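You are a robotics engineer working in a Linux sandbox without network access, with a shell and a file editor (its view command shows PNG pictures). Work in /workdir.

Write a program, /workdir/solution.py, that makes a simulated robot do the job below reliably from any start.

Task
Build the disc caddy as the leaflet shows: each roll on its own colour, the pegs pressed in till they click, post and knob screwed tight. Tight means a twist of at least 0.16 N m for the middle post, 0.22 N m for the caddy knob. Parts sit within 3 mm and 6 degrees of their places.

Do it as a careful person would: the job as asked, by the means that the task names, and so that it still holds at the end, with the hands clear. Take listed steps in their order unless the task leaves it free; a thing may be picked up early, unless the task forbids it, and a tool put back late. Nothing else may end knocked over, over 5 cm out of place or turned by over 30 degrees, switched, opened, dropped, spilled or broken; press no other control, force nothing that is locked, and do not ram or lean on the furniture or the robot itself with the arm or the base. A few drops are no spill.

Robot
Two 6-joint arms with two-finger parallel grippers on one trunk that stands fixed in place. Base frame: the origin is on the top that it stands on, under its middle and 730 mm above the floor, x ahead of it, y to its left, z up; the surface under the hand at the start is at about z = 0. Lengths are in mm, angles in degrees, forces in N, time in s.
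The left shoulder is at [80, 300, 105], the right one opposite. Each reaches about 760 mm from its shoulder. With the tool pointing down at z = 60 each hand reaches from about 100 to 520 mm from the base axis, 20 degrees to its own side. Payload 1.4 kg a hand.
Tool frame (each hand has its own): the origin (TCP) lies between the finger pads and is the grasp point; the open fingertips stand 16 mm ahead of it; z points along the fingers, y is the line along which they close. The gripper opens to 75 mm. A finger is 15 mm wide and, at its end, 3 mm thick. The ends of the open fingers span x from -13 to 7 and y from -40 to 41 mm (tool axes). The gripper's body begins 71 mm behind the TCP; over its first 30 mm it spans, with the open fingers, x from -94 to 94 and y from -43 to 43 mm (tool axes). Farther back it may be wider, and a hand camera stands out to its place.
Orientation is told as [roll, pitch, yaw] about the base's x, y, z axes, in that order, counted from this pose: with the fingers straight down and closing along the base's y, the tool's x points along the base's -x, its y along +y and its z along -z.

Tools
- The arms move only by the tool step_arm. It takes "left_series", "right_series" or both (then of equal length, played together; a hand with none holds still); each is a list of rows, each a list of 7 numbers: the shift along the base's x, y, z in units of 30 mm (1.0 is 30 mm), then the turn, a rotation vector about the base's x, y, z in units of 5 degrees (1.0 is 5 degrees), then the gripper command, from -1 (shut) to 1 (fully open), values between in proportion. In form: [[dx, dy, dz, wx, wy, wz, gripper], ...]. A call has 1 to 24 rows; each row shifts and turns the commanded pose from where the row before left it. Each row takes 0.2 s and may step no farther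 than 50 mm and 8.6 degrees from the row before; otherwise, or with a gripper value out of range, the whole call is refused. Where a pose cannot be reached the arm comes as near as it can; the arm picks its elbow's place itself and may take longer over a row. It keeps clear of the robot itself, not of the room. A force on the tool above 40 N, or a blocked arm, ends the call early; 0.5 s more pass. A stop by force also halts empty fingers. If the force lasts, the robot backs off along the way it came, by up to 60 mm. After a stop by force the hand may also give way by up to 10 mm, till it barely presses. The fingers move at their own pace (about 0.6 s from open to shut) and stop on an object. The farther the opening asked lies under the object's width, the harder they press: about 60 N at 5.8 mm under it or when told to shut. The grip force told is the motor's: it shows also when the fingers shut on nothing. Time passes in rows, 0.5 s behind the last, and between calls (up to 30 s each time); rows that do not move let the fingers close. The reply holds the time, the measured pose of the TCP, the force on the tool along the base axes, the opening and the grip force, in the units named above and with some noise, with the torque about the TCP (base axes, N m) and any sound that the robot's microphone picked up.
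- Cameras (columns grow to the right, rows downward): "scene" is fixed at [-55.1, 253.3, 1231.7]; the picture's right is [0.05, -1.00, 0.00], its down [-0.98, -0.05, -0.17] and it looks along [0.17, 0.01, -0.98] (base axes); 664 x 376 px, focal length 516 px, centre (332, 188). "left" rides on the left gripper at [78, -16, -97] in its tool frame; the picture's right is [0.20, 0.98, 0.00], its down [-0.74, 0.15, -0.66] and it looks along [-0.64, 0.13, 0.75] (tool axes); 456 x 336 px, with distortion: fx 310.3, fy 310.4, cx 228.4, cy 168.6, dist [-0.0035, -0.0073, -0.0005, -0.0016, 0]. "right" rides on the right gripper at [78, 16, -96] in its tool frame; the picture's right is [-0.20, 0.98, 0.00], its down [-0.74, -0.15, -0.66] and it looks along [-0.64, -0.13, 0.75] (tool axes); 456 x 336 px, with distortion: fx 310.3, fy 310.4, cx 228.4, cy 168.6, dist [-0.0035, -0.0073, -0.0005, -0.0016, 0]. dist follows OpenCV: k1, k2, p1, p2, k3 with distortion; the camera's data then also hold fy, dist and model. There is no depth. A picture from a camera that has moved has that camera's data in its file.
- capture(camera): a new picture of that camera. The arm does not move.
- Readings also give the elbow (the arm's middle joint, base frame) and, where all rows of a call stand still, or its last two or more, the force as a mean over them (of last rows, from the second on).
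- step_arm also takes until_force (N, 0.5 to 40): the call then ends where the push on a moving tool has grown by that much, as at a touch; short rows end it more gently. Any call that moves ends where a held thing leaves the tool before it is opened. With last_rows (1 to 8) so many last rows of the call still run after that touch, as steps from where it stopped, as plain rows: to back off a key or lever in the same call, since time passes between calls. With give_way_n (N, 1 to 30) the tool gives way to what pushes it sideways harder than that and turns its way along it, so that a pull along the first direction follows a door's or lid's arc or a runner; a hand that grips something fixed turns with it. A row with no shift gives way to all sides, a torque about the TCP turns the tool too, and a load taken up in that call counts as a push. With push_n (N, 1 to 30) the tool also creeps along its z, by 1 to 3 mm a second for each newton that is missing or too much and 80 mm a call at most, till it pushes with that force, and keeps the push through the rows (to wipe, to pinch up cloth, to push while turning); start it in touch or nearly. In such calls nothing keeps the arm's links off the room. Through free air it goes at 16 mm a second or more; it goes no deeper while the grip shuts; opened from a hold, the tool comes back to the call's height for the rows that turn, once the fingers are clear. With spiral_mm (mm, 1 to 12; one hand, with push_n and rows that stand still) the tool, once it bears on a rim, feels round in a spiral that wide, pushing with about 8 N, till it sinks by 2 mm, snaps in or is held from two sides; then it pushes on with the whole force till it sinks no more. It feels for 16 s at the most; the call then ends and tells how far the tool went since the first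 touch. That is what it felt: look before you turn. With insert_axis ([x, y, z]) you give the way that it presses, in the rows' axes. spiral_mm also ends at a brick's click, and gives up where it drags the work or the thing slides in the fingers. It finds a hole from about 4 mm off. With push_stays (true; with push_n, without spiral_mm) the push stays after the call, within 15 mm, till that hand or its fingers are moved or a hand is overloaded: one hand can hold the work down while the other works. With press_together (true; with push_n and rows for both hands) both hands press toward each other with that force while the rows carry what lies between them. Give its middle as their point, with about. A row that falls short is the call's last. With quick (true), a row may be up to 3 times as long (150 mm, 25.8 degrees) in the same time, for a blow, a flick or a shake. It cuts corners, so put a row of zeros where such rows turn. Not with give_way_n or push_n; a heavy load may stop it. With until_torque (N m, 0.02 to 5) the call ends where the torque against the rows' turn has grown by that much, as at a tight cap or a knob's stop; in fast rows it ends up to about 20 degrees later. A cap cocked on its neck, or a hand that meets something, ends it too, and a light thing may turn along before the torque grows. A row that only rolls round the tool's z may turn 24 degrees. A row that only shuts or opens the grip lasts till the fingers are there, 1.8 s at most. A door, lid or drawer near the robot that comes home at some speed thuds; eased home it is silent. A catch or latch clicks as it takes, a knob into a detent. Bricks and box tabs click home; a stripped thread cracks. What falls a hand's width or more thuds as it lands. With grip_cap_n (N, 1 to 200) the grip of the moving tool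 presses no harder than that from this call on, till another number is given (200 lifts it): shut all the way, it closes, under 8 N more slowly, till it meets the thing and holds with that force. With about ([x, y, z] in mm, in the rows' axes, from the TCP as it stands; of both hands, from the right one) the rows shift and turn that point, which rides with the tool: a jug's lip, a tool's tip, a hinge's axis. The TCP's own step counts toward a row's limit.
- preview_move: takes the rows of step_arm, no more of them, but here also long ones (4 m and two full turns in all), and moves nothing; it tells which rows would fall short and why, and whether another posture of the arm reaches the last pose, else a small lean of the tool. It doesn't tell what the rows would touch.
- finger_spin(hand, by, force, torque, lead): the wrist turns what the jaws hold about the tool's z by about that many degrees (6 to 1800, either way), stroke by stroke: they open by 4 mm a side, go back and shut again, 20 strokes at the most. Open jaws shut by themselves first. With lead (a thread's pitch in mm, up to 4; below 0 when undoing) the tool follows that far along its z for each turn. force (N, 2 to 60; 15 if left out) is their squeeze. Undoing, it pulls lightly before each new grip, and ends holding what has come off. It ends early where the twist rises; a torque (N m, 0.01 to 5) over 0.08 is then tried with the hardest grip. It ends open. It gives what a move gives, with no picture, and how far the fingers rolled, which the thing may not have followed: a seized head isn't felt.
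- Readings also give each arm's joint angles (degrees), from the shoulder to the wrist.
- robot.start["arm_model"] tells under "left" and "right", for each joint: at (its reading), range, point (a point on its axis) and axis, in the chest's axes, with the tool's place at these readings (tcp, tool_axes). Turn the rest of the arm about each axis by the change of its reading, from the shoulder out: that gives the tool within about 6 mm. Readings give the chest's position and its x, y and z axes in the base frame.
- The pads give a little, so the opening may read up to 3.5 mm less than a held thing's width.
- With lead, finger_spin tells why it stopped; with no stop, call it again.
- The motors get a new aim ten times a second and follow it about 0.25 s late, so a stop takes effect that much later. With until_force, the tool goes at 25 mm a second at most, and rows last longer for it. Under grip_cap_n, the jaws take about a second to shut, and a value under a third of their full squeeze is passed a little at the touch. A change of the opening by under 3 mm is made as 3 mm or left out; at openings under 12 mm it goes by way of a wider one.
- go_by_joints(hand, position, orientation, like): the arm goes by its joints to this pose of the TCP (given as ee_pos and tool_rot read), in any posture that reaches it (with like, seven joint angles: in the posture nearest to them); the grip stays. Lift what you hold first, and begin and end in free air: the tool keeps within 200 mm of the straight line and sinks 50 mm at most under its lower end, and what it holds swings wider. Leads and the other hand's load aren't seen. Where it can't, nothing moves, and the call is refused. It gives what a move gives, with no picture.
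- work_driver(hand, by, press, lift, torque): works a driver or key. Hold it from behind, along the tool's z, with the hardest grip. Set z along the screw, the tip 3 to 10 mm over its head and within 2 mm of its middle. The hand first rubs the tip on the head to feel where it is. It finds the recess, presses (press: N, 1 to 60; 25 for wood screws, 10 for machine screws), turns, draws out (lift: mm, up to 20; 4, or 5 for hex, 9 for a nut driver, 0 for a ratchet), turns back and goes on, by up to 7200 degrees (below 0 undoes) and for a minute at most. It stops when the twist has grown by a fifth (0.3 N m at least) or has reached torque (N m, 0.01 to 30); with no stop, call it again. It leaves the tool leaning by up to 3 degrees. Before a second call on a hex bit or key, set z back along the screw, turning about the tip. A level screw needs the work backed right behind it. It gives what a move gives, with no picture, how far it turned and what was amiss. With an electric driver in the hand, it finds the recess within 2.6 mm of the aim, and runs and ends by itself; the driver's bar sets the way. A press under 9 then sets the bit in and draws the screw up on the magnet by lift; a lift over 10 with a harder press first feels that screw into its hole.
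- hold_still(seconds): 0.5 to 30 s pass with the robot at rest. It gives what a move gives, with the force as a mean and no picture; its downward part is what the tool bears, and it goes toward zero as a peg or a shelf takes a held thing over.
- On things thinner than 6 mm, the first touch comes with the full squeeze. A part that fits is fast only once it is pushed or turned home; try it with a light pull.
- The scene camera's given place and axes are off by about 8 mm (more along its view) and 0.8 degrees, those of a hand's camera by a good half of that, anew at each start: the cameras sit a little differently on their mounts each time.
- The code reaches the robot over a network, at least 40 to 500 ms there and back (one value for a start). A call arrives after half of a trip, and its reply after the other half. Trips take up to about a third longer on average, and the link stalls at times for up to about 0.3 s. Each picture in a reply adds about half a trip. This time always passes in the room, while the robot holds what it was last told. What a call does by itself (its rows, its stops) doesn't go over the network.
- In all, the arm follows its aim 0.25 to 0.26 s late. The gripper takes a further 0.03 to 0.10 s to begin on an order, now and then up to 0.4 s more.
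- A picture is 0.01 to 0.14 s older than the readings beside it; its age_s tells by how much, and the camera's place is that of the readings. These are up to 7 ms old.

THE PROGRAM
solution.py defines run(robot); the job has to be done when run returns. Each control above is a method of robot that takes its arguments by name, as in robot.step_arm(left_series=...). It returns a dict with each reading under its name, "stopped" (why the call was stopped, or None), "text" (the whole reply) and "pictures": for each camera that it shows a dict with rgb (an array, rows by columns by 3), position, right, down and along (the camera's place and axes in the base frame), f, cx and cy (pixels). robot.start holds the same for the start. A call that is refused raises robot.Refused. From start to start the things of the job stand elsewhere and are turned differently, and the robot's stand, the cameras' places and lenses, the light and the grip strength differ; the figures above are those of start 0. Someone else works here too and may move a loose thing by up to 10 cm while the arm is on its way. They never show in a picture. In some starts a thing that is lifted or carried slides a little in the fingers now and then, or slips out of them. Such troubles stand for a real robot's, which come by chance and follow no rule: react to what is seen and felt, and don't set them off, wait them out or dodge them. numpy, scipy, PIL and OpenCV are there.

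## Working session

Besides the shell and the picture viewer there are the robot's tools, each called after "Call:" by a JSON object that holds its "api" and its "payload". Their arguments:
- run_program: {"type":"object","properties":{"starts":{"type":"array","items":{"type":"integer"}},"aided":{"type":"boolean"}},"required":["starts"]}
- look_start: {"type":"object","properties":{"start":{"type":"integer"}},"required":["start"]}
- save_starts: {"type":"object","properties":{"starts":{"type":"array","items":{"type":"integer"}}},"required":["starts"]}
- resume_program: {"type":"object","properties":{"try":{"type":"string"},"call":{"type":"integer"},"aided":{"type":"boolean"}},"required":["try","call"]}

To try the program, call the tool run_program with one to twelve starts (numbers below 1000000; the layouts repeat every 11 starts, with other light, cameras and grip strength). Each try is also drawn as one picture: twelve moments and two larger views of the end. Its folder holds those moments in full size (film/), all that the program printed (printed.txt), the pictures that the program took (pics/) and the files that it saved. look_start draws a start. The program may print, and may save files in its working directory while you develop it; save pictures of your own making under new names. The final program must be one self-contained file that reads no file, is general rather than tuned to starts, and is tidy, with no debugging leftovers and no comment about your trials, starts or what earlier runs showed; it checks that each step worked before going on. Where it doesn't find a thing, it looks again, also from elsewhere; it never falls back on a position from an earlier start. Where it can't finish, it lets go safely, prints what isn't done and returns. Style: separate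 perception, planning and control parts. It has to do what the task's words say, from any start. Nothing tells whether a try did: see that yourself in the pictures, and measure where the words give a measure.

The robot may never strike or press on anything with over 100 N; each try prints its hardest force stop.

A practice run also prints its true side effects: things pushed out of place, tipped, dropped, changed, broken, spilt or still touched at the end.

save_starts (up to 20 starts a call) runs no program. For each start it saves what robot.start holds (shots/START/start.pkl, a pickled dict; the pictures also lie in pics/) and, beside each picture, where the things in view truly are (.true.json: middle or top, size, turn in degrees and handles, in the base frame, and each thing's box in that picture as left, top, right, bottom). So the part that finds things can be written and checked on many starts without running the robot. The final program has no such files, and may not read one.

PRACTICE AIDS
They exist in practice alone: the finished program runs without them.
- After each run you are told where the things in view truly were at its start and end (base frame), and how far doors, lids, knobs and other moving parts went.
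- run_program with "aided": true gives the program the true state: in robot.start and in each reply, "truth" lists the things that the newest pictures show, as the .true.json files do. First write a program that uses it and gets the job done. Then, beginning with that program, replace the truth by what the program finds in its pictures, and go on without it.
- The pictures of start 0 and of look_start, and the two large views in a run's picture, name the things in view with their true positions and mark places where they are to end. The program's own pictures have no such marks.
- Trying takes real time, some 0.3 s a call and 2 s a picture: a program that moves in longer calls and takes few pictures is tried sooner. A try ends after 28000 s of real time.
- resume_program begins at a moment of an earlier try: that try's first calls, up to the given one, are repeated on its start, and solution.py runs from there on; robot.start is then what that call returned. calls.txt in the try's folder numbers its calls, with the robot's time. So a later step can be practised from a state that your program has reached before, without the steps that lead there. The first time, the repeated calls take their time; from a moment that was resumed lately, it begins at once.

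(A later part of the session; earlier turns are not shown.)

```bash
cd /workdir && cat src/50_planning.py src/60_control.py
```

```text
# ======================================================================================
# Planning
# ======================================================================================

NO_LOAD = np.zeros((0, 3))
ROOM_TO_TAKE, ROOM_TO_LET_GO, ROOM_DOUBT, AMPLE = 16.0, 8.0, 12.0, 25.0


def at_height(pose, height):
    return raised(pose, height - pose[2, 3])


def load_points(shape, held):
    """Points round a held shape, in the tool's axes."""
    return carry(held, [(x, y, z) + polar(radius, angle) for x, y, radius, *heights in shape.bulk
                        for z in heights for angle in np.arange(0, 360, min(45, 600 / radius))])


def grip_of(kind, pitch):
    """The pose in the tool's axes of an upright part that has the pads on its axis."""
    pose = tool_pose(kind.grip_height * UP, 0, pitch)
    return inverse(shifted(pose, -pose[:3, :3] @ PAD))


def holding(held, foot, yaw):
    """The tool, facing along yaw, that has a part with the pose held in its axes standing at the pose foot."""
    tool = foot @ inverse(held)
    return swung(tool, foot[:3, 3], turn(foot[:3, 2] * (yaw - yaw_of(tool))))


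def squared(held):
    """A part's pose in the tool's axes once the pads have centred it."""
    axis = unit(held[:3, 2] * [1, 0, 1])
    return pose_of(held[:3, 3] * [1, 0, 1], np.c_[np.cross([0, 1, 0], axis), [0, 1, 0], axis])


def joint_path(*stations):
    path = []
    for start, goal in zip(stations, stations[1:]):
        path += list(np.linspace(start, goal, int(abs(goal - start).max() / 3) + 2)[1:])
    return path


def straight_path(model, start, goal):
    """Joint readings along the straight line between two tool poses."""
    step = difference(goal, start)
    count = int(max(length(step[:3]) / 15, length(step[3:]) / 5)) + 1
    return [model.angles(nudged(start, step * (k + 1) / count)) for k in range(count)]


def turning_path(model, start, centre, angle):
    """Joint readings for a turn about the vertical through centre."""
    angles = np.linspace(0, angle, int(abs(angle) / 4) + 2)[1:]
    return [model.angles(swung(start, centre, rot_z(part))) for part in angles]


class Planner:
    """Plans for one arm among what is known, leaving out the things in but."""

    def __init__(self, model, world, other_model, other_angles, but=()):
        self.model, self.world, self.but = model, world, but
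        things = world.cylinders(*but)
        self.floor = max(POST.height, *things[:, 3], 0) + 15
        other_arm = np.linspace(other_model.foot, carry(other_model.tool(other_angles), (-110, 0, -160)), 5)
        self.cylinders = np.vstack([things, ROBOT_CYLINDERS, [(x, y, 60, 900) for x, y, _ in other_arm]])

    def clearance(self, pose, points):
        """How far points in the tool's axes stay from the things, the room and the robot itself."""
        points, q = carry(pose, points), self.model.angles(pose)
        if q is None:
            return -99.0
        shoulder, elbow, wrist = self.model.links(q)
        along = np.clip((points - shoulder) @ (elbow - shoulder) / UPPER_ARM ** 2, 0, 1)[:, None]
        own = np.linalg.norm(points - shoulder - along * (elbow - shoulder), axis=1).min() - UPPER_ARM_RADIUS
        points = np.vstack([points, carry(wrist, WRIST_MOTOR)])
        least = min(own, self.world.room.clearance(points) - ROOM_DOUBT, AMPLE)
        low, high = points.min(0) - AMPLE, points.max(0) + AMPLE
        outside = np.maximum(low[:2] - self.cylinders[:, :2], self.cylinders[:, :2] - high[:2]).max(1)
        for x, y, radius, top in self.cylinders[(outside < self.cylinders[:, 2]) & (self.cylinders[:, 3] > low[2])]:
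            near = points[points[:, 2] < top + AMPLE]
            side, over = np.sqrt((near[:, 0] - x) ** 2 + (near[:, 1] - y) ** 2) - radius, near[:, 2] - top
            gaps = np.sqrt(np.maximum(side, 0) ** 2 + np.maximum(over, 0) ** 2) + np.minimum(np.maximum(side, over), 0)
            least = gaps.min(initial=least)
        return float(least)

    def reachable(self, pose, margin=4.0):
        """The pose, tipped outward and untwisted about the tool's point as the wrist needs; None if out of reach."""
        axis = polar(1, self.model.bearing(pose[:3, 3]) - 90)
        for tilt in np.arange(0, 56, 1.5):
            tipped = pose_of(pose[:3, 3], turn(axis * tilt) @ pose[:3, :3])
            q = self.model.angles(tipped)
            excess = 0 if q is None else abs(q[5]) - JOINT_RANGE[5, 1] + margin
            if excess > 0:
                tipped = tipped @ pose_of(rotation=rot_z(math.copysign(1.3 * excess + 0.5, q[5] * self.model.chain.sign)))
                q = self.model.angles(tipped)
            if joint_margin(q) >= margin:
                return tipped
        return None

    def above(self, pose, points):
        """The lowest reachable pose over this one at which the points are above all things."""
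        for _ in range(12):
            tipped = self.reachable(pose)
            lack = 0 if tipped is None else self.floor - carry(tipped, points)[:, 2].min()
            if lack < 1:
                break
            pose = raised(pose, lack + 1)
        return tipped

    def gate(self, pose, points):
        """The pose over this one that is above all things, or else the highest that needs little tipping."""
        options = itertools.chain([self.above(pose, points)],
                                  (self.reachable(raised(pose, height)) for height in range(150, 0, -15)))
        return next((option for option in options
                     if option is not None and length(difference(option, pose)[3:]) < 33), pose)

    def upright_path(self, pose, start, goal):
        """Joint readings on the vertical through a pose from one height of the tool to another."""
        heights = np.linspace(start, goal, int(abs(goal - start) / 12) + 2)[1:]
        poses = [self.reachable(at_height(pose, height), 2.0) for height in heights]
        return [None if pose is None else self.model.angles(pose) for pose in poses]

    def crossing(self, first, last, points):
        """A short path of joint readings between two high poses that keeps well clear, else the clearest, or None."""
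        ground, model = self.model.foot * [1, 1, 0], self.model
        stations = [model.angles(first), model.angles(last)]

        @functools.cache
        def room(one, other):
            path = joint_path(stations[one], stations[other])[::2]
            return min(self.clearance(model.tool(q), points) for q in path)

        if room(0, 1) > 12:
            return joint_path(*stations)
        vias = [self.above(tool_pose(ground + polar(reach, bearing) + self.floor * UP, bearing), points)
                for bearing in range(-90, 91, 20) for reach in (210, 290)]
        stations += [model.angles(via) for via in vias if via is not None]
        chains = [(0, *stops, 1) for count in range(3) for stops in itertools.permutations(range(2, len(stations)), count)]
        chains.sort(key=lambda chain: sum(length((stations[i] - stations[k]) * [2, 1, 1, 0.5, 0.5, 0.3]) + 10
                                          for i, k in zip(chain, chain[1:])))
        for wanted in (12, 6, 1):
            for chain in chains:
                if all(room(*edge) > wanted for edge in zip(chain, chain[1:])):
                    return joint_path(*(stations[k] for k in chain))
        return None

    def route(self, start, goal, load=NO_LOAD):
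        """Three legs of joint readings: up from start, across above the things, and down to goal. Or None."""
        points = np.vstack([hand_points(FULL_OPENING, 12), load])
        first, last = self.gate(start, points), self.gate(goal, points)
        across = self.crossing(first, last, points)
        if across is None:
            return None
        return (self.upright_path(start, start[2, 3], first[2, 3]) if first[2, 3] > start[2, 3] + 1 else [], across,
                self.upright_path(goal, last[2, 3], goal[2, 3]) if last[2, 3] > goal[2, 3] + 1 else [])

    def overhead(self, spot, yaw, pitch, margin=25.0):
        """A pose with the fingers above all things at a spot, or None if it is too close to anything."""
        pose = self.reachable(tool_pose((spot[0], spot[1], self.floor + margin), yaw, pitch))
        clear = pose is not None and self.clearance(pose, hand_points(FULL_OPENING)) > margin - 10
        return pose if clear else None

    def viewing_pose(self, lens, foot, height, yaw):
        """A pose above all things, facing along yaw if it can, from which the camera sees a whole part."""
        view, hand = copy.copy(lens), hand_points(FULL_OPENING)
        for swing, distance in itertools.product((0, -35, 35, -70, 70, -110, 110, 180), range(0, 200, 15)):
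            pose = self.above(tool_pose(foot - polar(distance, yaw + swing), yaw + swing), hand)
            if pose is not None:
                view.pose = pose @ self.model.mount
                pixels = view.project(foot + np.outer([0, height], UP))
                if pixels[:, 1].min() > 50 and abs(pixels - view.centre).max() < 150 and self.clearance(pose, hand) > 8:
                    return pose
        return None

    def parking_pose(self):
        """High up, and swung outward as far as the room allows."""
        foot, sign = self.model.foot, self.model.chain.sign
        poses = [self.reachable(tool_pose(foot + polar(190, sign * bearing) + 160 * UP, sign * bearing, 20))
                 for bearing in range(45, -30, -5)]
        return next((pose for pose in poses if self.clearance(pose, hand_points(FULL_OPENING)) > 20), poses[-1])

    def survey_poses(self, lens, count, spots=None):
        """Poses from which the hand's camera sees the spots, or the table round this arm, from two sides."""
        foot, room = self.model.foot, self.world.room
        if spots is None:
            spots = table_spots((50, room.right), (520, room.left - 40), 30)
            spots = spots[(np.linalg.norm(spots - foot[:2], axis=1) < 600) & self.world.free(spots, *self.world.things())]
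        options, view = [], copy.copy(lens)
        for bearing, reach, yaw, pitch in itertools.product(range(-90, 91, 15), (190, 260), range(-100, 101, 50), (0, 14)):
            pose = self.overhead(foot + polar(reach, bearing), bearing + yaw, pitch) if reach < 200 or pitch else None
            if pose is not None:
                view.pose = pose @ self.model.mount
                ends = [np.c_[spots, np.full(len(spots), z)] for z in (0, 70)]
                seen = np.all([view.shows(view.project(points), 20) for points in ends], axis=0)
                distance = np.linalg.norm(ends[0] - view.eye, axis=1)
                options.append((pose, seen * np.clip(1.6 - distance / 560, 0, 1)))
        chosen, need = [], np.ones(len(spots))
        while options and len(chosen) < count:
            pose, gain = options.pop(int(np.argmax([gain @ need for _, gain in options])))
            chosen.append(pose)
            need *= 1 - 0.8 * gain
        return sorted(chosen, key=lambda pose: self.model.bearing(pose[:3, 3]))

    def calibration_poses(self, centre, count):
        """Poses as unlike as can be, from which the camera sees the whole base between the open fingers."""
        model, bearing, options = self.model, self.model.bearing(centre), []
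        for yaw, distance, pitch in itertools.product(range(-90, 91, 15), range(50, 351, 25), (0, 15, 30)):
            spot = centre - polar(distance, bearing + yaw)
            pose = self.overhead(spot, bearing + yaw, pitch) if spot[0] < centre[0] + 20 else None
            if pose is not None:
                x, y, depth = carry(inverse(pose @ model.mount), centre + BASE_TOP * UP)
                if abs(x / depth) < 0.25 and -0.3 < y / depth < -0.05:
                    options.append((model.angles(pose), pose, depth))
        options = [option for option in options if option[2] < min(depth for *_, depth in options) + 110]
        chosen = [min(options, key=lambda option: abs(option[0][5]) + option[2])] if options else []
        while 0 < len(chosen) < count:
            chosen.append(max(options, key=lambda option: min(
                length((option[0] - other[0]) * [1, 1, 1, 1, 1, 0.4]) for other in chosen)))
        return [pose for _, pose, _ in sorted(chosen, key=lambda option: option[0][5])]

    def grasp_merit(self, kind, held, foot, yaw, rise, room, rival=-99.0):
        """How good it is to hold a part so at a place and to move it straight up by rise; below 0 by what it lacks.

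        The reckoning ends early where it cannot beat the merit of a rival."""
        pose = holding(held, pose_of(foot), yaw)
        margin = min(self.model.margin(raised(pose, height)) for height in (0, rise)) - 2.5
        if margin < 0:
            return margin - 2
        failed = any(length(step[:2]) < 40 and length(step[3:]) < 20
                     for step in (difference(pose, setback) for setback in self.world.setbacks))
        merit = 25 + min(margin, 6) - abs(yaw - self.model.bearing(foot)) / 30 - 15 * failed
        if merit + 12 <= rival:
            return merit
        clearance = self.clearance(pose, hand_points(kind.grip_width + room, 5)) - 2
        if clearance < 0:
            return clearance
        merit += min(clearance, 12)
        if merit <= rival:
            return merit
        eye, middle = carry(pose, self.model.mount[:3, 3]), foot + np.outer([0.05, 0.3, 0.6], kind.height * UP)
        near = [thing for thing in self.world.things(*self.but) if length(thing.position - foot) < 220]
        return merit - 4 * np.mean(np.any([thing.shape.blocks(thing.pose, middle, eye, 3) for thing in near], axis=0))

    def best_yaw(self, kind, held, foot, rise, room):
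        """The merit and the yaw of the best way to hold a part at a place."""
        best = (-99.0, 0.0)
        for yaw in self.model.bearing(foot) + np.array(sorted(range(-130, 131, 5), key=abs)):
            best = max(best, (self.grasp_merit(kind, held, foot, yaw, rise, room, best[0]), yaw))
        return best

    def taking(self, kind, held, foot):
        return self.best_yaw(kind, held, foot, 15, ROOM_TO_TAKE)

    def giving(self, kind, held, foot):
        return self.best_yaw(kind, held, foot, kind.entry + 5 if foot[2] > 1 else 15, ROOM_TO_LET_GO)

    def widest_stroke(self, kind, held, foot):
        """The first and the last yaw of the widest clockwise turn that the hand can give a part."""
        yaws = self.model.bearing(foot) + np.arange(105, -106, -7.5)
        runs = [list(run) for free, run in itertools.groupby(
            yaws, lambda yaw: self.grasp_merit(kind, held, foot, yaw, 2, ROOM_TO_TAKE) > 0) if free]
        return max(((run[0], run[-1]) for run in runs), key=lambda ends: ends[0] - ends[1], default=(0, 0))

    def best_strokes(self, kind, foot):
        """The grip with which a part is best screwed down, and the first and the last yaw of its strokes."""
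        options = [(pitch, *self.widest_stroke(kind, grip_of(kind, pitch), foot)) for pitch in kind.pitches]
        pitch, first, last = max(options, key=lambda option: (option[1] - option[2]) * (1 - option[0] / 60))
        return grip_of(kind, pitch), first, last

    def best_grip(self, kind, start, goal):
        """The grip with which a part is best taken from start to goal, or None."""
        best, rank = None, 0.0
        for k, pitch in enumerate(kind.pitches):
            grip = grip_of(kind, pitch)
            merit = self.taking(kind, grip, start)[0]
            if merit - 1.5 * k > rank:
                merit = min(merit, self.giving(kind, grip, goal)[0])
            if merit - 1.5 * k > rank:
                best, rank = grip, merit - 1.5 * k
        note("grip", kind.name, None if best is None else round(math.degrees(math.asin(-best[0, 2]))), round(rank))  # DEV
        return best

    def free_spots(self, part, taker):
        """Places among the kit's own things with room for a part, those handy for this arm and one at taker first."""
        spots = self.world.kit_area(20.0)
        things = np.vstack([self.world.cylinders(part), ROBOT_CYLINDERS])
        room = (np.linalg.norm(spots[:, None] - things[:, :2], axis=2) - things[:, 2]).min(1) - part.shape.bulk[:, 2].max()
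        strain = np.max([abs(np.linalg.norm(spots - foot[:2], axis=1) - 330) for foot in (self.model.foot, taker)], 0)
        cost = strain - 4 * np.minimum(room, 40)
        return [np.r_[spots[k], 0] for k in np.argsort(cost) if room[k] > 15]


# ======================================================================================
# Control
# ======================================================================================

class Trouble(Exception):
    """A step did not go as planned."""


class Arm:
    """One arm, moved in terms of where its tool truly is."""

    FRICTION_BAND = np.array([0.22, 0.33, 0.28, 0.28, 0.24, 0.3])

    def __init__(self, robot, side):
        self.robot, self.side, self.reading = robot, side, robot.start
        self.chain = Chain(side)
        first = View(robot.start["pictures"][side])
        self.model = ArmModel(self.chain, find_mount(first, inverse(self.read_pose) @ first.pose, self.opening))
        self.lens = self.masked(first, 0.0)
        self.calibrated = False
        self.cast = np.zeros(3)
        self.jaw = 1.0
        self.lead = np.zeros(6)
        self.command = self.read_pose

    def read(self, name):
        return np.array(self.reading[f"{self.side}_{name}"], float)

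    @property
    def read_pose(self):
        rotation = Rotation.from_euler("xyz", self.read("tool_rot"), degrees=True).as_matrix()
        return pose_of(self.read("ee_pos"), rotation @ TOOL_DOWN)

    @property
    def angles(self):
        return self.chain.inverse(self.read_pose)

    @property
    def tool(self):
        return self.model.tool(self.angles)

    @property
    def opening(self):
        return float(self.read("opening"))

    @property
    def clicked(self):
        return any(sound in str(self.reading.get("heard")) for sound in ("snap", "click"))

    @property
    def hindered(self):
        """Whether the last call was cut short, or a link touched something."""
        return bool(self.reading["stopped"]) or "leant on" in self.reading["text"]

    @property
    def strain(self):
        """How far the commanded pose lies beyond the measured one."""
        return difference(self.command, self.read_pose)

    def masked(self, view, opening):
        view = view.seen_from(self.model.mount)
        view.hide(corners.reshape(8, 3) for corners in hand_sections(opening, HAND_BOXES[:1]))
        return view

    def look(self):
        view = self.masked(View(self.robot.capture(camera=self.side)["pictures"][self.side]), self.opening)
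        view.angles, view.cast = self.angles, self.cast
        view.pose = self.model.camera(view.angles)
        return view

    def revise(self, views):
        """Bring earlier views up to date with the model."""
        for view in views:
            view.pose, view.cast = self.model.camera(view.angles), self.cast
        return views

    def send(self, steps, **options):
        """Play steps (shift in mm, turn in degrees). Gives the reason for an early end, or None."""
        for first in range(0, len(steps), 24):
            batch = np.array(steps[first:first + 24], float)
            rows = [[*row, self.jaw] for row in (batch / [30, 30, 30, 5, 5, 5]).tolist()]
            self.reading = self.robot.step_arm(**{f"{self.side}_series": rows}, **options)
            rebased = self.reading["stopped"] or "push_n" in options or "out of reach" in self.reading["text"]
            self.command = self.read_pose if rebased else functools.reduce(nudged, batch, self.command)
            if self.reading["stopped"]:
                break
        return self.reading["stopped"]

    def follow(self, path, pace=40.0, rest=0, **options):
        """Go through joint readings at up to pace mm a row, each joint's aim leading by its friction band."""
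        if any(q is None for q in path):
            raise Trouble("a pose is out of reach")
        path = np.array([self.angles, *path])
        aims, lead = [path[0] + self.lead], self.lead
        for before, after in zip(path, path[1:]):
            lead = np.clip(lead + 0.7 * (after - before), -self.FRICTION_BAND, self.FRICTION_BAND)
            aims.append(after + lead)
        poses = [self.chain.forward(q) for q in aims]
        steps = [difference(after, before) for before, after in zip(poses, poses[1:])]
        run = np.cumsum([0] + [max(length(step[:3]) / pace, length(step[3:]) / min(pace / 2, 8)) + 1e-6
                               for step in steps])
        for count in itertools.count(1):
            speeds = np.minimum(1, np.minimum(np.arange(1, count + 1) / 2, np.arange(count, 0, -1) / 2.5))
            if speeds.sum() >= run[-1]:
                break
        stops = np.r_[0, np.cumsum(speeds)] * run[-1] / speeds.sum()
        poses = [self.chain.forward(q) for q in np.array([np.interp(stops, run, q) for q in np.array(aims).T]).T]
        steps = [difference(after, before) for before, after in zip(poses, poses[1:])]
        stopped = self.send(steps + [np.zeros(6)] * rest, **options)
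        self.lead = np.clip(aims[-1] - self.angles, -self.FRICTION_BAND, self.FRICTION_BAND)
        return stopped

    def glide(self, goal, pace=25.0, **options):
        """Go straight to a pose."""
        return self.follow(straight_path(self.model, self.tool, goal), pace, **options)

    def settle(self, goal, point=(0, 0, 0), tolerance=0.6, tries=8):
        """Correct the pose until a point of the tool is within tolerance across. Gives what is left."""
        for attempt in range(tries + 1):
            miss = carry(goal, point) - carry(self.tool, point)
            turned = length(difference(goal, self.tool)[3:])
            note('  settle', miss, round(turned, 2))  # DEV
            if attempt == tries or length(miss[:2]) < tolerance and abs(miss[2]) < tolerance + 0.7 and turned < 0.8:
                return length(miss[:2])
            if self.glide(goal) or attempt > 0 and self.read("ft_force")[2] > 16 and miss[2] < -3:
                raise Trouble("the hand is held back")

    def ease(self, slack):
        """Take back a push: go back to the strain that the arm had in free air."""
        step = slack - self.strain
        count = int(max(length(step[:3]) / 10, length(step[3:]) / 4)) + 1
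        self.send([step / count] * count)

    def travel(self, legs):
        if legs is None:
            raise Trouble("no clear way to a pose")
        for leg in filter(None, legs):
            if leg[-1] is not None and abs(leg[-1] - self.angles).max() < 0.7:
                continue
            stopped = self.follow(leg, rest=1)
            if stopped or length(difference(self.model.tool(leg[-1]), self.tool)[:3]) > 25:
                raise Trouble(f"stopped on the way: {stopped or 'out of reach'}")

    def set_jaws(self, opening, **options):
        self.jaw = float(np.clip(2 * opening / FULL_OPENING - 1, -1, 1))
        self.send([np.zeros(6)], **options)
```

```bash
cd /workdir && cat src/30_models.py src/33_room.py
```

```text
# ======================================================================================
# The shapes of the hand and of the kit (origin at the foot of a thing, z up)
# ======================================================================================

# The robot's camera mast, the arms' feet and their plates, as cylinders (x, y, radius, top)
ROBOT_CYLINDERS = [(0, 0, 58, 70), (0, 0, 42, 150), (-35, 0, 45, 280), (-100, 0, 60, 900),
                   (60, 300, 52, 105), (60, -300, 52, 105), *((60, y, 42, 8) for y in (-365, -235, 235, 365))]
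UPPER_ARM_RADIUS = 38.0
WRIST_MOTOR = np.array(list(itertools.product((0, 50, 100), (-33, 33), (-33, 35))), float)
FULL_OPENING = 75.0
PAD = np.array([-1.0, 0.0, 10.0])
# z, least x, greatest x, and the inner and outer face measured from half the opening
FINGER_LEVELS = [(16.2, -4.5, 6.4, 0.1, 2.9), (2.9, -16.6, 6.4, 0.1, 5.2), (-10.8, -29.3, 6.5, 1.0, 7.6),
                 (-28.0, -45.2, 6.6, 2.1, 14.7), (-39.0, -54.0, 7.0, 3.0, 19.5), (-50.0, -73.0, 7.0, 4.0, 24.5),
                 (-56.5, -94.0, 7.0, 4.5, 25.5), (-68.0, -94.0, 7.0, 4.5, 25.5)]
# The ranges of x, y and z of the gripper's body, its camera and the wrist
HAND_BOXES = [((-94, 7), (-43, 43), (-101, -62.5)), ((68, 102), (-32, 32), (-122, -88)),
              ((-75, -13), (-31, 31), (-140, -101)), ((-13, 30), (-14, 14), (-145, -122)),
              ((30, 68), (-22, 22), (-130, -108)), ((-76, -12), (-32, 32), (-195, -140))]


def finger_sections(opening):
    """The fingers as 2 x 2 x 2 arrays of corners, tips first."""
    return [np.array([[[(x, side * (opening / 2 + y), level[0]) for y in level[3:]] for x in level[1:3]]
                      for level in pair])
            for pair in zip(FINGER_LEVELS, FINGER_LEVELS[1:]) for side in (-1, 1)]


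def hand_sections(opening, boxes=HAND_BOXES):
    boxes = [np.array(list(itertools.product(*box)), float).reshape(2, 2, 2, 3) for box in boxes]
    return finger_sections(opening) + boxes


@functools.lru_cache
def hand_points(opening, spacing=20):
    """Points all over the surface of the hand."""
    points = []
    for corners in hand_sections(opening):
        sizes = [np.linalg.norm(np.diff(corners, axis=axis), axis=-1).max() for axis in range(3)]
        blends = [np.linspace([1, 0], [0, 1], int(size / spacing) + 2) for size in sizes]
        grid = np.einsum("ai,bj,ck,ijkd->abcd", *blends, corners)
        skin = np.ones(grid.shape[:3], bool)
        skin[1:-1, 1:-1, 1:-1] = False
        points.append(grid[skin])
    return np.vstack(points)


def finger_shape(opening):
    """The outline of the dark fingers' ends, without their outer rear corners, which are cut away."""
    ends = [corners.reshape(8, 3)[[0, 2, 3, 4, 6, 7]] for corners in finger_sections(opening)[:6]]
    spans = [(3.5, 99), (-10, 2.3), (-27, -11.5)]
    return Shape([Piece(end, tuple(unit([1, 0.9, 0.7])), spans[k // 2]) for k, end in enumerate(ends)])


COLOURS = {"green": (80, 140, 95), "blue": (80, 120, 180), "pink": (190, 135, 140),
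           "white": (190, 195, 205), "yellow": (190, 170, 60)}
TONES = {"green": (4.8, -0.36, 0.11), "blue": (4.85, -0.29, -0.4), "pink": (4.95, 0.25, 0.13),
         "white": (5.2, -0.03, -0.02), "yellow": (4.95, 0.1, 0.68),
         "walnut top": (4.1, 0.15, 0.19), "walnut side": (3.45, 0.29, 0.48),
         "brass top": (4.7, 0.19, 0.85), "brass side": (3.95, 0.38, 1.3), "bore": (3.2, 0.35, 0.7),
         "band": (3.95, 0.26, 0.53), "beech": (4.35, 0.22, 0.45), "under the lid": (4.65, 0.07, 0.15),
         "hole": (3.45, 0.28, 0.56)}

BASE_TOP, SOCKET_TOP, STUD_TOP = 22.0, 34.9, 36.0
THREAD_LEAD = 1.25
POCKETS = {colour: polar(57.8, 72 * k) for k, colour in enumerate(COLOURS)}
SOCKETS = [polar(88.0, 72 * k + side * 15.92) for k in range(5) for side in (-1, 1)]
RACK_HOLES = [np.array([40.0 * k, 24.0 * side, 8.0]) for k in range(-2, 3) for side in (-1, 1)]


def base_shape():
    pieces = [turned_piece([(105.25, 0), (105.25, 21.15)], contrast=unit([1, 0.8, 0.4]), span=(18, 99))]
    from_brass = unit([-0.7, -0.7, 0.5])
    pieces.append(turned_piece([(3.45, BASE_TOP), (3.45, STUD_TOP)], contrast=from_brass))
    for colour, centre in POCKETS.items():
        to_wood = unit(np.subtract((60, 45, 45), COLOURS[colour]))
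        pieces.append(turned_piece([(28.25, 26.2), (28.25, 26.65)], centre, contrast=to_wood))
    for centre in SOCKETS:
        pieces.append(turned_piece([(5.07, SOCKET_TOP)], centre, contrast=unit([1, 0.8, 0.1])))
        pieces.append(turned_piece([(6.75, BASE_TOP), (6.75, SOCKET_TOP)], centre, contrast=from_brass))
    sockets = [(x, y, 6.75, BASE_TOP, SOCKET_TOP) for x, y, _ in SOCKETS]
    return Shape(pieces, [(0, 0, 104, 0, 20.5), *sockets], [(0, 0, 106, 0, 27)])


def base_probe(filled):
    """The colours round the base: its pockets, or the tops of the rolls that stand in them."""
    return Probe.of([pair for colour, centre in POCKETS.items() for pair in rim_pairs(
        *((25, 70) if colour in filled else (28, 26)), range(0, 360, 45), TONES[colour], 7, centre)])


BASE_SHAPE = base_shape()
BASE_EDGE = Probe.of(rim_pairs(105, 21, range(0, 360, 12), TONES["walnut top"], 7))
RACK_SHAPE = Shape([Piece(np.array([(x, y, 18.0) for x in (-100.2, 100.2) for y in (-42.1, 42.1)]))],
                   [(x, 0, 42, 0, 17) for x in (-58, -20, 20, 58)])
HOLE_SHAPE = Shape([Piece(np.array([(x, y, 10.0) for x in (-4.5, 4.5) for y in (-4.5, 4.5)]), unit([1, 0.8, 0.5]))])
HOLE_PROBE = Probe.of(rim_pairs(5, 10, range(0, 360, 60), TONES["hole"], 4.5))


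@dataclass
class Kind:
    """What a sort of part looks like, how it is taken, and how far above its seat it meets the caddy.

    A part with a thread also has the height at which that catches, and the twist that makes it tight."""
    name: str
    shape: Shape
    probe: Probe
    grip_height: float
    grip_width: float
    squeeze: float
    pitches: tuple
    entry: float
    catch: float = 0.0
    tight: float = 0.0

    @property
    def height(self):
        return max(cylinder[4] for cylinder in self.shape.cylinders)


def roll_kind(colour):
    top, side = TONES[colour], np.subtract(TONES[colour], (0.6, 0, 0))
    shape = Shape([turned_piece([(25, 0), (25, 48)])] + [turned_piece([(25, z)]) for z in (17, 31, 48)],
                  [(0, 0, 25, 0, 48)])
    probe = Probe.of(side_pairs(25, (8, 39), side, 4) + rim_pairs(25, 48, range(60, 301, 30), top, 5)
                     + seam_pairs(25, 24, 39, TONES["band"]) + seam_pairs(25, 39, 24, side)
                     + seam_pairs(25, 9, 24, side))
    return Kind(colour + " roll", shape, probe, 39, 50, 20, (8, 0, 16, 24, 32, -8, 40, -16, -24), 13)


ROLLS = {colour: roll_kind(colour) for colour in COLOURS}
POST = Kind(
    "post",
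    Shape([turned_piece([(13.8, 0.7), (13.8, 92.3)]), turned_piece([(13.8, 16.5)]),
           turned_piece([(4, 92), (4, 142.2), (2.8, 143.7)])],
          [(0, 0, 13.8, 0, 92), (0, 0, 4, 92, 143)]),
    Probe.of(side_pairs(14, range(22, 90, 12), TONES["walnut side"], 4) + side_pairs(14, (7,), TONES["brass side"], 4)
             + seam_pairs(14, 7, 22, TONES["brass side"]) + seam_pairs(14, 22, 7, TONES["walnut side"])
             + side_pairs(4, (108, 124), TONES["brass side"], 4)),
    76, 28, 200, (0, 8, 16, 24, 32), 14, 6, 0.16)
PEG = Kind(
    "peg",
    Shape([turned_piece([(6, 10)] + [(6 * math.cos(a), 75 + 6 * math.sin(a)) for a in np.linspace(0, 1.5, 6)])],
          [(0, 0, 4.8, 0, 10), (0, 0, 6, 10, 76), (0, 0, 3, 76, 80)]),
    Probe.of(side_pairs(6, range(18, 76, 8), TONES["beech"], 2.5)
             + [((0, y, 78), (-5, 2 * y, 84), TONES["beech"]) for y in (-2, 0, 2)]),
    62, 12, 200, (0, 8, 16, 24, 32), 10)
LID = Kind(
    "lid",
    Shape([turned_piece([(103.1, 0), (103.1, 4)]), turned_piece([(19.7, 4.3), (19.7, 25.9)]),
           turned_piece([(19.7, 25.9)]), turned_piece([(4.5, 26)])], [(0, 0, 19.7, 4.3, 26)], [(0, 0, 104, 0, 4)]),
    Probe.of(rim_pairs(104, 4, range(0, 360, 24), TONES["under the lid"], 7)
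             + rim_pairs(20, 26, range(90, 271, 30), TONES["beech"], 5)
             + [(polar(30, a) + 4 * UP, polar(20, a) + 15 * UP, TONES["under the lid"]) for a in range(-60, 61, 20)]),
    16, 40, 200, (20, 24, 16, 28, 34, 8, 0), 52)
COLLAR = Kind(
    "collar",
    Shape([turned_piece([(12.6, 0), (12.6, 15.8)]), turned_piece([(5.2, 16)])], [(0, 0, 12.6, 0, 16)]),
    Probe.of(side_pairs(13, (4, 10), TONES["brass side"], 3) + rim_pairs(13, 16, range(90, 271, 45), TONES["brass top"], 4)
             + [(polar(13, a) + 6 * UP, polar(19, a), TONES["brass side"]) for a in (-40, 0, 40)]
             + [((0, 0, 16), (0, y, 16), TONES["bore"]) for y in (-9, 9)]),
    12, 25, 200, (20, 24, 16, 28, 34, 8, 0), 26)
KNOB = Kind(
    "knob",
    Shape([turned_piece([(12.2, 0), (12.2, 14)]),
           turned_piece([(14.6, 14), (17.7, 18), (18, 23), (17.4, 31.2), (12.5, 35.2), (5, 37)])],
          [(0, 0, 12.2, 0, 14), (0, 0, 14.6, 14, 34), (0, 0, 17.4, 18, 31), (0, 0, 8, 30, 36)]),
    Probe.of(side_pairs(18, (20, 26), TONES["walnut side"], 4) + side_pairs(12, (3,), TONES["walnut side"], 4)
             + [(polar(9, a) + 35 * UP, polar(24, a) + 32 * UP, TONES["walnut top"]) for a in range(100, 261, 40)]
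             + [(polar(12, a) + 5 * UP, polar(19, a), TONES["walnut side"]) for a in (-40, 0, 40)]),
    25, 36, 200, (20, 24, 16, 28, 34, 8, 0), 12, 8, 0.22)


# ======================================================================================
# Perception: the walls beside the table and the leaflets behind the kit
# ======================================================================================

TABLE_LOW, TABLE_HIGH = (-40.0, -620.0), (620.0, 900.0)
WALL_BEYOND_TABLE, OVERVIEW_DOUBT = 15.0, 25.0
LEAFLET_LEAN, LEAFLET_TOP = 0.55, 290.0


def ground_map(view, xs, ys):
    """For a grid on the table: where the view shows it, where it shows wood, and where paper."""
    points = np.stack(np.broadcast_arrays(xs[:, None], ys[None], 0.0), -1)
    pixels = view.project(points)
    seen = view.shows(pixels) & (view.local(points)[..., 2] > 40)
    light, _, yellow = np.moveaxis(view.tones(pixels), -1, 0)
    return np.array([seen, seen & (yellow > 0.26), seen & (yellow < 0.26) & (light > 4.3)])


class Room:
    """What the arms have to keep off, apart from the things on the table."""

    def __init__(self, overview):
        self.left, self.right = (sign * (self.wall_distance(overview, sign) - OVERVIEW_DOUBT) for sign in (1, -1))
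        self.ys = np.arange(TABLE_LOW[1], TABLE_HIGH[1], 5.0)
        self.leaflet_foot = np.full(len(self.ys), 2000.0)

    @staticmethod
    def wall_distance(overview, sign):
        """Where the table ends on one side. A wall may stand there."""
        distances = np.arange(380.0, 1100.0, 5.0)
        seen, wood, _ = ground_map(overview, np.arange(-40.0, 600.0, 8.0), sign * distances).sum(1)
        table = np.flatnonzero(wood >= 6)
        if len(table) == 0 or seen[table[-1] + 1:table[-1] + 17].sum() < 500:
            return 2000.0
        return distances[table[-1]] + WALL_BEYOND_TABLE

    def refine_walls(self, views):
        """Measure the walls again in closer views, where these show them."""
        def refined(wall):
            ys = wall + np.sign(wall) * np.arange(-60, 70, 4.0)
            seen, wood, _ = sum(ground_map(view, np.arange(-20.0, 500.0, 8.0), ys).astype(int) for view in views).sum(1)
            table = np.flatnonzero(wood > 0.5 * seen)
            if len(table) == 0 or seen[table[-1] + 1:table[-1] + 4].sum() < 90:
                return wall
            return ys[table[-1]] + np.sign(wall) * WALL_BEYOND_TABLE

        self.left, self.right = refined(self.left), refined(self.right)

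    def add_leaflets(self, views, cylinders):
        """Note where the table gives way to large sheets that are none of the known things."""
        xs = np.arange(250.0, 720.0, 5.0)
        seen, wood, paper = sum(ground_map(view, xs, self.ys).astype(int) for view in views)
        sheet = (paper > 0) & (wood < 0.4 * seen) & (self.ys < self.left - 30) & (self.ys > self.right + 30)
        for x, y, radius, _ in cylinders:
            sheet &= np.hypot(xs[:, None] - x, self.ys - y) > radius + 6
        sheet = cv2.morphologyEx(cv2.medianBlur(sheet.astype(np.uint8), 7), cv2.MORPH_OPEN, np.ones((5, 21)))
        foot = np.where(sheet.any(0), xs[sheet.argmax(0)], 2000.0)
        foot = cv2.erode(foot[None], np.ones((1, 9)))[0]
        self.leaflet_foot = np.minimum(self.leaflet_foot, foot)

    def clearance(self, points):
        x, y, z = points.T
        ahead = np.interp(y, self.ys, self.leaflet_foot) + LEAFLET_LEAN * z - x
        leaflet = np.maximum(ahead / math.hypot(1, LEAFLET_LEAN), z - LEAFLET_TOP)
        return float(min(leaflet.min(), self.left - y.max(), y.min() - self.right))
```

```bash
cd /workdir && cat src/35_world.py src/25_search.py
```

```text
# ======================================================================================
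# Perception: what stands where
# ======================================================================================

FOUND = 0.3


@dataclass(eq=False)
class Thing:
    shape: Shape
    pose: np.ndarray = None

    @property
    def position(self):
        return self.pose[:3, 3]

    @property
    def cylinders(self):
        """Upright cylinders (x, y, radius, top) round the thing."""
        x, y, radius, _, top = self.shape.bulk.T
        tops = carry(self.pose, np.c_[x, y, top])
        return np.c_[tops[:, :2], radius, tops[:, 2]]


@dataclass(eq=False)
class Part(Thing):
    """A part of the kit, with its place on the base. A peg also has its place in the rack."""
    kind: Kind = None
    seat: np.ndarray = None
    hole: np.ndarray = None
    threaded: bool = False
    mounted: bool = False
    last_seen: np.ndarray = None

    @staticmethod
    def of(kind, seat, hole=None):
        return Part(kind.shape, None, kind, np.array(seat, float), hole)


def standing(spot, yaw=0.0):
    return pose_of((spot[0], spot[1], 0), rot_z(yaw))


def levelled(pose):
    return standing(pose[:3, 3], heading(pose[:3, 0]))


def spots_round(point, reach, step=2.5):
    return table_spots(point[:2] - reach, point[:2] + reach + 1, step)


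def find_mount(view, mount, opening):
    """Where the camera sits on the hand, from the fingers' outline in its picture."""
    shape, view = finger_shape(opening), view.seen_from(mount)
    starts = [pose_of(mount[:3, :2] @ shift) for shift in itertools.product((0, -7, 7), repeat=2)]
    fit = max((fit_pose(view, shape, np.eye(4), [6, 6, 6, 0.02, 0.02, 0.02], reaches=(16, 12, 8, 5, 3, 2, 2),
                        start=start) for start in starts), key=lambda fit: fit.support)
    return shifted(mount, -fit.pose[:3, 3])


def search_base(views, filled=(), spots=None):
    """The likeliest level pose of the base, and its score."""
    spots = table_spots(TABLE_LOW, TABLE_HIGH, 5) if spots is None else spots
    centres = spots[np.argsort(-sifted_scores(views, BASE_EDGE, spots))[:250]]
    headings = np.arange(0, 360, 6.0)
    centres, headings = np.repeat(centres, len(headings), 0), np.tile(headings, len(centres))
    scores = probe_scores(views, base_probe(filled), centres, headings)
    return standing(centres[scores.argmax()], headings[scores.argmax()]), float(scores.max())


def search_rack(views, filled, free):
    """The likeliest pose of the rack, given which of its holes have pegs in them, and its score."""
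    spots = table_spots(TABLE_LOW, TABLE_HIGH, 2.5)
    rows = len(np.unique(spots[:, 0]))
    maps, best = [], (None, 0.0)
    for probe in (HOLE_PROBE, PEG.probe):
        scores = sifted_scores(views, probe.lifted(RACK_HOLES[0][2]), spots) * free(spots)
        maps.append(np.pad(cv2.dilate(scores.reshape(rows, -1).astype(np.float32), np.ones((2, 2))), 40))
    for yaw in range(0, 360, 2):
        corners = np.round(np.array(RACK_HOLES) @ rot_z(yaw).T / 2.5).astype(int) + 40
        total = np.mean([maps[full][i:i + rows, j:j + len(spots) // rows] for full, (i, j, _) in zip(filled, corners)], 0)
        if total.max() > best[1]:
            best = standing(spots[total.argmax()] - 1.25, yaw), float(total.max())
    return best


class World:
    """The kit as last seen. A part that is in the hand, or has not been found, has no pose."""

    def __init__(self, overview):
        self.room = Room(overview)
        self.base, self.rack = Thing(BASE_SHAPE), Thing(RACK_SHAPE)
        self.post = Part.of(POST, BASE_TOP * UP)
        self.rolls = {colour: Part.of(ROLLS[colour], POCKETS[colour] + BASE_TOP * UP) for colour in COLOURS}
        self.pegs = [Part.of(PEG, socket + (SOCKET_TOP - 10.5) * UP, hole) for socket, hole in zip(SOCKETS, RACK_HOLES)]
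        self.lid, self.collar, self.knob = Part.of(LID, 114 * UP), Part.of(COLLAR, 140 * UP), Part.of(KNOB, 156 * UP)
        self.footprints, self.setbacks, self.base_in_doubt = [], [], False

    @property
    def parts(self):
        return [*self.rolls.values(), self.post, self.lid, self.collar, self.knob, *self.pegs]

    @property
    def steps(self):
        """The parts of each step, in the leaflet's order."""
        return [[self.post], list(self.rolls.values()), self.pegs, [self.lid], [self.collar], [self.knob]]

    @property
    def filled(self):
        return [colour for colour, roll in self.rolls.items() if roll.mounted]

    @property
    def caddy_shape(self):
        return BASE_SHAPE.joined((part.shape, part.seat) for part in self.parts if part.mounted)

    def things(self, *but):
        return [thing for thing in (self.base, self.rack, *self.parts) if thing.pose is not None and thing not in but]

    def cylinders(self, *but):
        return np.vstack([np.zeros((0, 4))] + [thing.cylinders for thing in self.things(*but)])

    def free(self, spots, *but):
        """Which spots of the table are not taken by a known thing or by the robot."""
        free = np.ones(len(spots), bool)
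        for x, y, radius, _ in [*self.cylinders(*but), *ROBOT_CYLINDERS]:
            free &= np.hypot(spots[:, 0] - x, spots[:, 1] - y) > radius + 4
        return free

    def kit_area(self, step):
        """Spots of the table that lie between places where things of the kit have stood."""
        hull = cv2.convexHull(np.array(self.footprints, np.float32))
        spots = table_spots(TABLE_LOW, TABLE_HIGH, step)
        return spots[[cv2.pointPolygonTest(hull, spot.tolist(), False) >= 0 for spot in spots]]

    def set_base(self, pose):
        self.base.pose = levelled(pose)
        for part in self.parts:
            if part.mounted:
                part.pose = self.base.pose @ pose_of(part.seat)

    def set_mounted(self, part):
        part.mounted, part.pose = True, self.base.pose @ pose_of(part.seat)

    def take_up(self, part):
        part.pose = part.hole = None

    def lose(self, part):
        """Forget where a part is, and with a peg in the rack also the rack and its other pegs."""
        lost = [part] if part.hole is None else [peg for peg in self.pegs if peg.hole is not None]
        for thing in lost:
            thing.last_seen, thing.pose = (part if part.hole is None else self.rack).position, None
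        if part.hole is not None:
            self.rack.pose = None

    def set_rack(self, pose):
        self.rack.pose = levelled(pose)
        for peg in self.pegs:
            if peg.hole is not None:
                peg.pose = self.rack.pose @ pose_of(peg.hole)

    def search(self, views, part, spots=None):
        """Search the table for a loose part. Gives whether it was found."""
        spots = table_spots(TABLE_LOW, TABLE_HIGH, 2.5) if spots is None else spots
        spots = spots[self.free(spots, part)]
        scores = sifted_scores(views, part.kind.probe, spots)
        note("search", part.kind.name, [(*spots[k].round().tolist(), round(float(scores[k]), 2)) for k in peaks(scores, spots, 30, 2)])  # DEV
        if len(spots) == 0 or scores.max() < FOUND:
            return False
        part.pose = standing(spots[scores.argmax()])
        return True

    def search_pegs(self, views):
        """Search the table for the rack with the pegs that are still in it."""
        pegs = [peg for peg in self.pegs if peg.hole is not None]
        pose, score = search_rack(views, [peg in pegs for peg in self.pegs],
                                  lambda spots: self.free(spots, self.rack, *pegs))
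        note("rack", pose[:3, 3], heading(pose[:3, 0]), score)  # DEV
        if score > 0.8 * FOUND:
            self.set_rack(pose)
        return score > 0.8 * FOUND

    def search_again(self, views, part, near=None):
        if part.hole is not None:
            return self.search_pegs(views)
        return self.search(views, part, None if near is None else spots_round(near, 160))

    def search_base_again(self, views):
        """Search for the base round where it was. Gives whether it was found."""
        pose, _ = search_base(views, self.filled, spots_round(self.base.position, 130, 5))
        fits = [fit_pose(view, self.caddy_shape, pose, [10, 10, 1.5, 0.4, 0.4, 5], reaches=(14, 10, 6, 4, 3, 2, 2),
                         start=start) for view in views for start in (pose, self.base.pose)]
        fit = max(fits, key=lambda fit: fit.count * fit.support)
        note("base again", difference(fit.pose, self.base.pose), fit.support, fit.count)  # DEV
        if fit.support > 0.5:
            self.set_base(fit.pose)
            self.base_in_doubt = False
        return fit.support > 0.5

    def sight_base(self, view):
        """The base's pose in the axes of a camera whose own pose is only roughly known, or None."""
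        pose, score = search_base([view], self.filled)
        fit = fit_pose(view, self.caddy_shape, pose, [30, 30, 30, 6, 6, 6], reaches=(20, 14, 10, 6, 4, 3, 2, 2))
        return inverse(view.pose) @ fit.pose if score > 0.2 and fit.support > 0.6 else None

    def find_cast(self, views):
        """A camera's colour cast, from the pockets or the rolls in them."""
        casts = []
        for view, (colour, roll) in itertools.product(views, self.rolls.items()):
            top = roll.seat + roll.mounted * roll.kind.height * UP
            pixels = view.project(carry(self.base.pose, [top + polar(12, angle) for angle in range(0, 360, 45)]))
            casts += list(view.tones(pixels[view.shows(pixels)]) + view.cast - TONES[colour])
        return np.median(casts, axis=0)

    def take_in(self, views):
        """Search a survey for all that has not been found yet."""
        for part in self.parts:
            if part.pose is None and part.hole is None:
                self.search(views, part)
        if self.rack.pose is None:
            self.search_pegs(views)
        self.room.refine_walls(views)
        self.room.add_leaflets(views, self.cylinders())
        note("walls", self.room.left, self.room.right)  # DEV
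        self.footprints += [thing.position[:2] for thing in self.things()]

    def locate(self, view, part, reach=10.0):
        """Measure a loose part that is expected within reach of where it was. Gives its pose in this picture, or None."""
        if part.hole is not None:
            return self.locate_in_rack(view, part)
        spots, height = spots_round(part.position, reach), part.position[2]
        scores = probe_scores([view], part.kind.probe.lifted(height), spots)
        guess = raised(standing(spots[scores.argmax()]), height)
        fits = [fit_pose(view, part.shape, part.pose, [reach, reach, 1.2, 0.3, 0.3, 0.01], self.things(part),
                         (8, 5, 3, 2, 2), start=start) for start in (part.pose, guess)]
        fit = max(fits, key=lambda fit: fit.count)
        note("locate", part.kind.name, fit.pose[:3, 3] - part.position, round(fit.support, 2), fit.count, round(scores.max(), 2))  # DEV
        if fit.support < 0.45 or fit.count < 20:
            return None
        part.pose = raised(standing(fit.pose[:3, 3]), height)
        return fit.pose

    def locate_in_rack(self, view, part):
        """Measure the rack with its pegs and its empty holes, and then one peg."""
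        pegs = [peg for peg in self.pegs if peg.hole is not None]
        shape = RACK_SHAPE.joined((PEG.shape if peg in pegs else HOLE_SHAPE, hole) for peg, hole in zip(self.pegs, RACK_HOLES))
        fit = fit_pose(view, shape, self.rack.pose, [8, 8, 1.5, 0.4, 0.4, 4], self.things(self.rack, *pegs),
                       (10, 7, 5, 3, 2, 2))
        note("rack", difference(fit.pose, self.rack.pose), round(fit.support, 2), fit.count)  # DEV
        if fit.support < 0.5:
            return None
        self.set_rack(fit.pose)
        expected = fit.pose @ pose_of(part.hole)
        fit = fit_pose(view, part.shape, expected, [0.6, 0.6, 0.2, 0.3, 0.3, 0.01], self.things(part), (4, 3, 2, 2))
        note("in rack", difference(fit.pose, expected), round(fit.support, 2), fit.count)  # DEV
        return fit.pose if fit.support > 0.45 else expected

    def locate_base(self, view, load=None):
        """Measure the base with what is on it. Gives its pose as this picture has it, or None."""
        mounted = [part for part in self.parts if part.mounted]
        others = self.things(self.base, *mounted) + ([] if load is None else [load])
        fit = fit_pose(view, self.caddy_shape, self.base.pose, [4, 4, 1.5, 0.4, 0.4, 3], others, (8, 5, 3, 2, 2))
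        note("base", difference(fit.pose, self.base.pose), round(fit.support, 2), fit.count)  # DEV
        if fit.support < 0.5 or fit.count < 60:
            return None
        self.set_base(fit.pose)
        return fit.pose

    def locate_seated(self, view, part, gap):
        """Measure a part that is about gap above its seat. Gives its pose and its offset from the seat, or None."""
        expected = self.base.pose @ pose_of(part.seat + gap * UP)
        part.pose = None
        base = self.locate_base(view, Thing(part.shape, expected))
        if base is None:
            part.pose = expected
            return None
        seat = base @ pose_of(part.seat)
        fit = max((fit_pose(view, part.shape, raised(seat, gap), [0.8, 0.8, 5, 1, 1, 0.01], self.things(),
                            start=raised(seat, gap + rise)) for rise in (-3, 0, 3, 6)), key=lambda fit: fit.count)
        offset = difference(inverse(seat) @ fit.pose, np.eye(4))
        note("seated", part.kind.name, offset, round(fit.support, 2), fit.count)  # DEV
        part.pose = self.base.pose @ pose_of(part.seat + offset[:3])
        return (fit.pose, offset) if fit.support > 0.55 else None

    def locate_held(self, view, tool, part, held):
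        """Measure a part's pose in the tool's axes, or None. It can slide and tip between the pads."""
        pose, pads = tool @ held, tool @ pose_of(PAD)
        fit = fit_pose(view, part.shape, pose, [1.0, 0.3, 2.0, 0.3, 0.5, 0.1], self.things(), (8, 5, 3, 2, 2), pads)
        starts = [raised(swung(pose, pads[:3, 3], turn(tip * tool[:3, 1])), -slide)
                  for slide in (0, 4, 8, 13) for tip in (0, -8, 8)]
        slid = max((fit_pose(view, part.shape, pose, [4, 0.3, 8, 0.3, 5, 0.1], self.things(), (8, 5, 3, 2, 2), pads, start)
                    for start in starts), key=lambda fit: fit.count * fit.support)
        note("held", part.kind.name, *(x for f in (fit, slid) for x in (difference(inverse(tool) @ f.pose, held), round(f.support, 2), f.count)))  # DEV
        if slid.support > fit.support + 0.2 and slid.count > fit.count:
            fit = slid
        return inverse(tool) @ fit.pose if fit.support > 0.45 else None


# ======================================================================================
# Perception: searching the table
# ======================================================================================

@dataclass
class Probe:
    """Pairs of points on the two sides of a thing's outline, and the tone expected on the inner side.

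    Its x axis points to the camera, unless the thing's own heading is searched for."""
    inside: np.ndarray
    outside: np.ndarray
    tones: np.ndarray

    @staticmethod
    def of(pairs):
        return Probe(*(np.array(column, float) for column in zip(*pairs)))

    def lifted(self, height):
        return Probe(self.inside + height * UP, self.outside + height * UP, self.tones)

    def thinned(self, stride):
        return Probe(self.inside[::stride], self.outside[::stride], self.tones[::stride])


def side_pairs(radius, heights, tone, gap):
    front = math.sqrt(radius ** 2 - (radius - gap) ** 2)
    return [((front, side * (radius - gap), z), (0, side * (radius + gap), z), tone)
            for z in heights for side in (-1, 1)]


def rim_pairs(radius, height, angles, tone, gap, centre=(0, 0, 0)):
    middle = np.add(centre, height * UP)
    return [(middle + polar(radius - gap, a), middle + polar(radius + gap, a), tone) for a in angles]


def seam_pairs(radius, inner, outer, tone):
    """Pairs above each other on the side of a cylinder that faces the camera."""
    return [(polar(radius, a) + inner * UP, polar(radius, a) + outer * UP, tone) for a in (-40, 0, 40)]


def table_spots(low, high, step):
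    xs, ys = np.arange(low[0], high[0], step), np.arange(low[1], high[1], step)
    return np.stack(np.meshgrid(xs, ys, indexing="ij"), -1).reshape(-1, 2).astype(np.float32)


def probe_scores(views, probe, spots, headings=None):
    """How well a probe fits at each spot, from 0 to 1, over the views that show the spot."""
    spread = np.array([0.5, 0.1, 0.1]) + np.outer(abs(probe.tones[:, 2]), [0, 0.02, 0.2])
    total, weight = np.zeros(len(spots)), np.full(len(spots), 0.25)
    for view in views:
        feet = np.c_[spots, np.full(len(spots), probe.inside[:, 2].mean())]
        pixels, depth = view.project(feet), view.local(feet)[:, 2]
        near = np.flatnonzero((depth > 40) & (abs(pixels - view.centre) < view.centre + 40).all(1))
        towards = view.eye[:2] - spots[near]
        angles = np.arctan2(towards[:, 1], towards[:, 0]) if headings is None else np.radians(headings[near])
        cos, sin = np.cos(angles)[:, None], np.sin(angles)[:, None]
        inner, outer = (view.project(np.stack([spots[near, :1] + cos * x - sin * y,
                                               spots[near, 1:] + sin * x + cos * y, z + 0 * cos], -1))
                        for x, y, z in (probe.inside.T, probe.outside.T))
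        seen = view.shows(inner) & view.shows(outer)
        inner, outer = view.tones(inner), view.tones(outer)
        likeness = np.exp(-0.5 * (((inner - probe.tones) / spread) ** 2).sum(-1))
        step = 1 - np.exp(-(((inner - outer) / [0.2, 0.1, 0.12]) ** 2).sum(-1))
        sharpness = np.clip(view.focal[0] / depth[near], 0, 1) ** 2 if len(views) > 1 else 1.0
        total[near] += sharpness * (likeness * step * seen).mean(1)
        weight[near] += sharpness * seen.mean(1)
    return total / weight


def sifted_scores(views, probe, spots, share=0.05):
    """probe_scores for the spots that look best at a first glance, and 0 for the others."""
    glance = probe_scores(views, probe.thinned(5), spots)
    best = np.argsort(-glance)[:max(int(share * len(spots)), 300)]
    scores = np.zeros(len(spots))
    scores[best] = probe_scores(views, probe, spots[best])
    return scores


def peaks(scores, spots, apart, count):
    """The indices of the best spots that lie apart."""
    scores, found = scores.copy(), []
    while len(found) < count and scores.max() > 0:
        found.append(int(scores.argmax()))
        scores[np.linalg.norm(spots - spots[found[-1]], axis=1) < apart] = 0
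    return found
```

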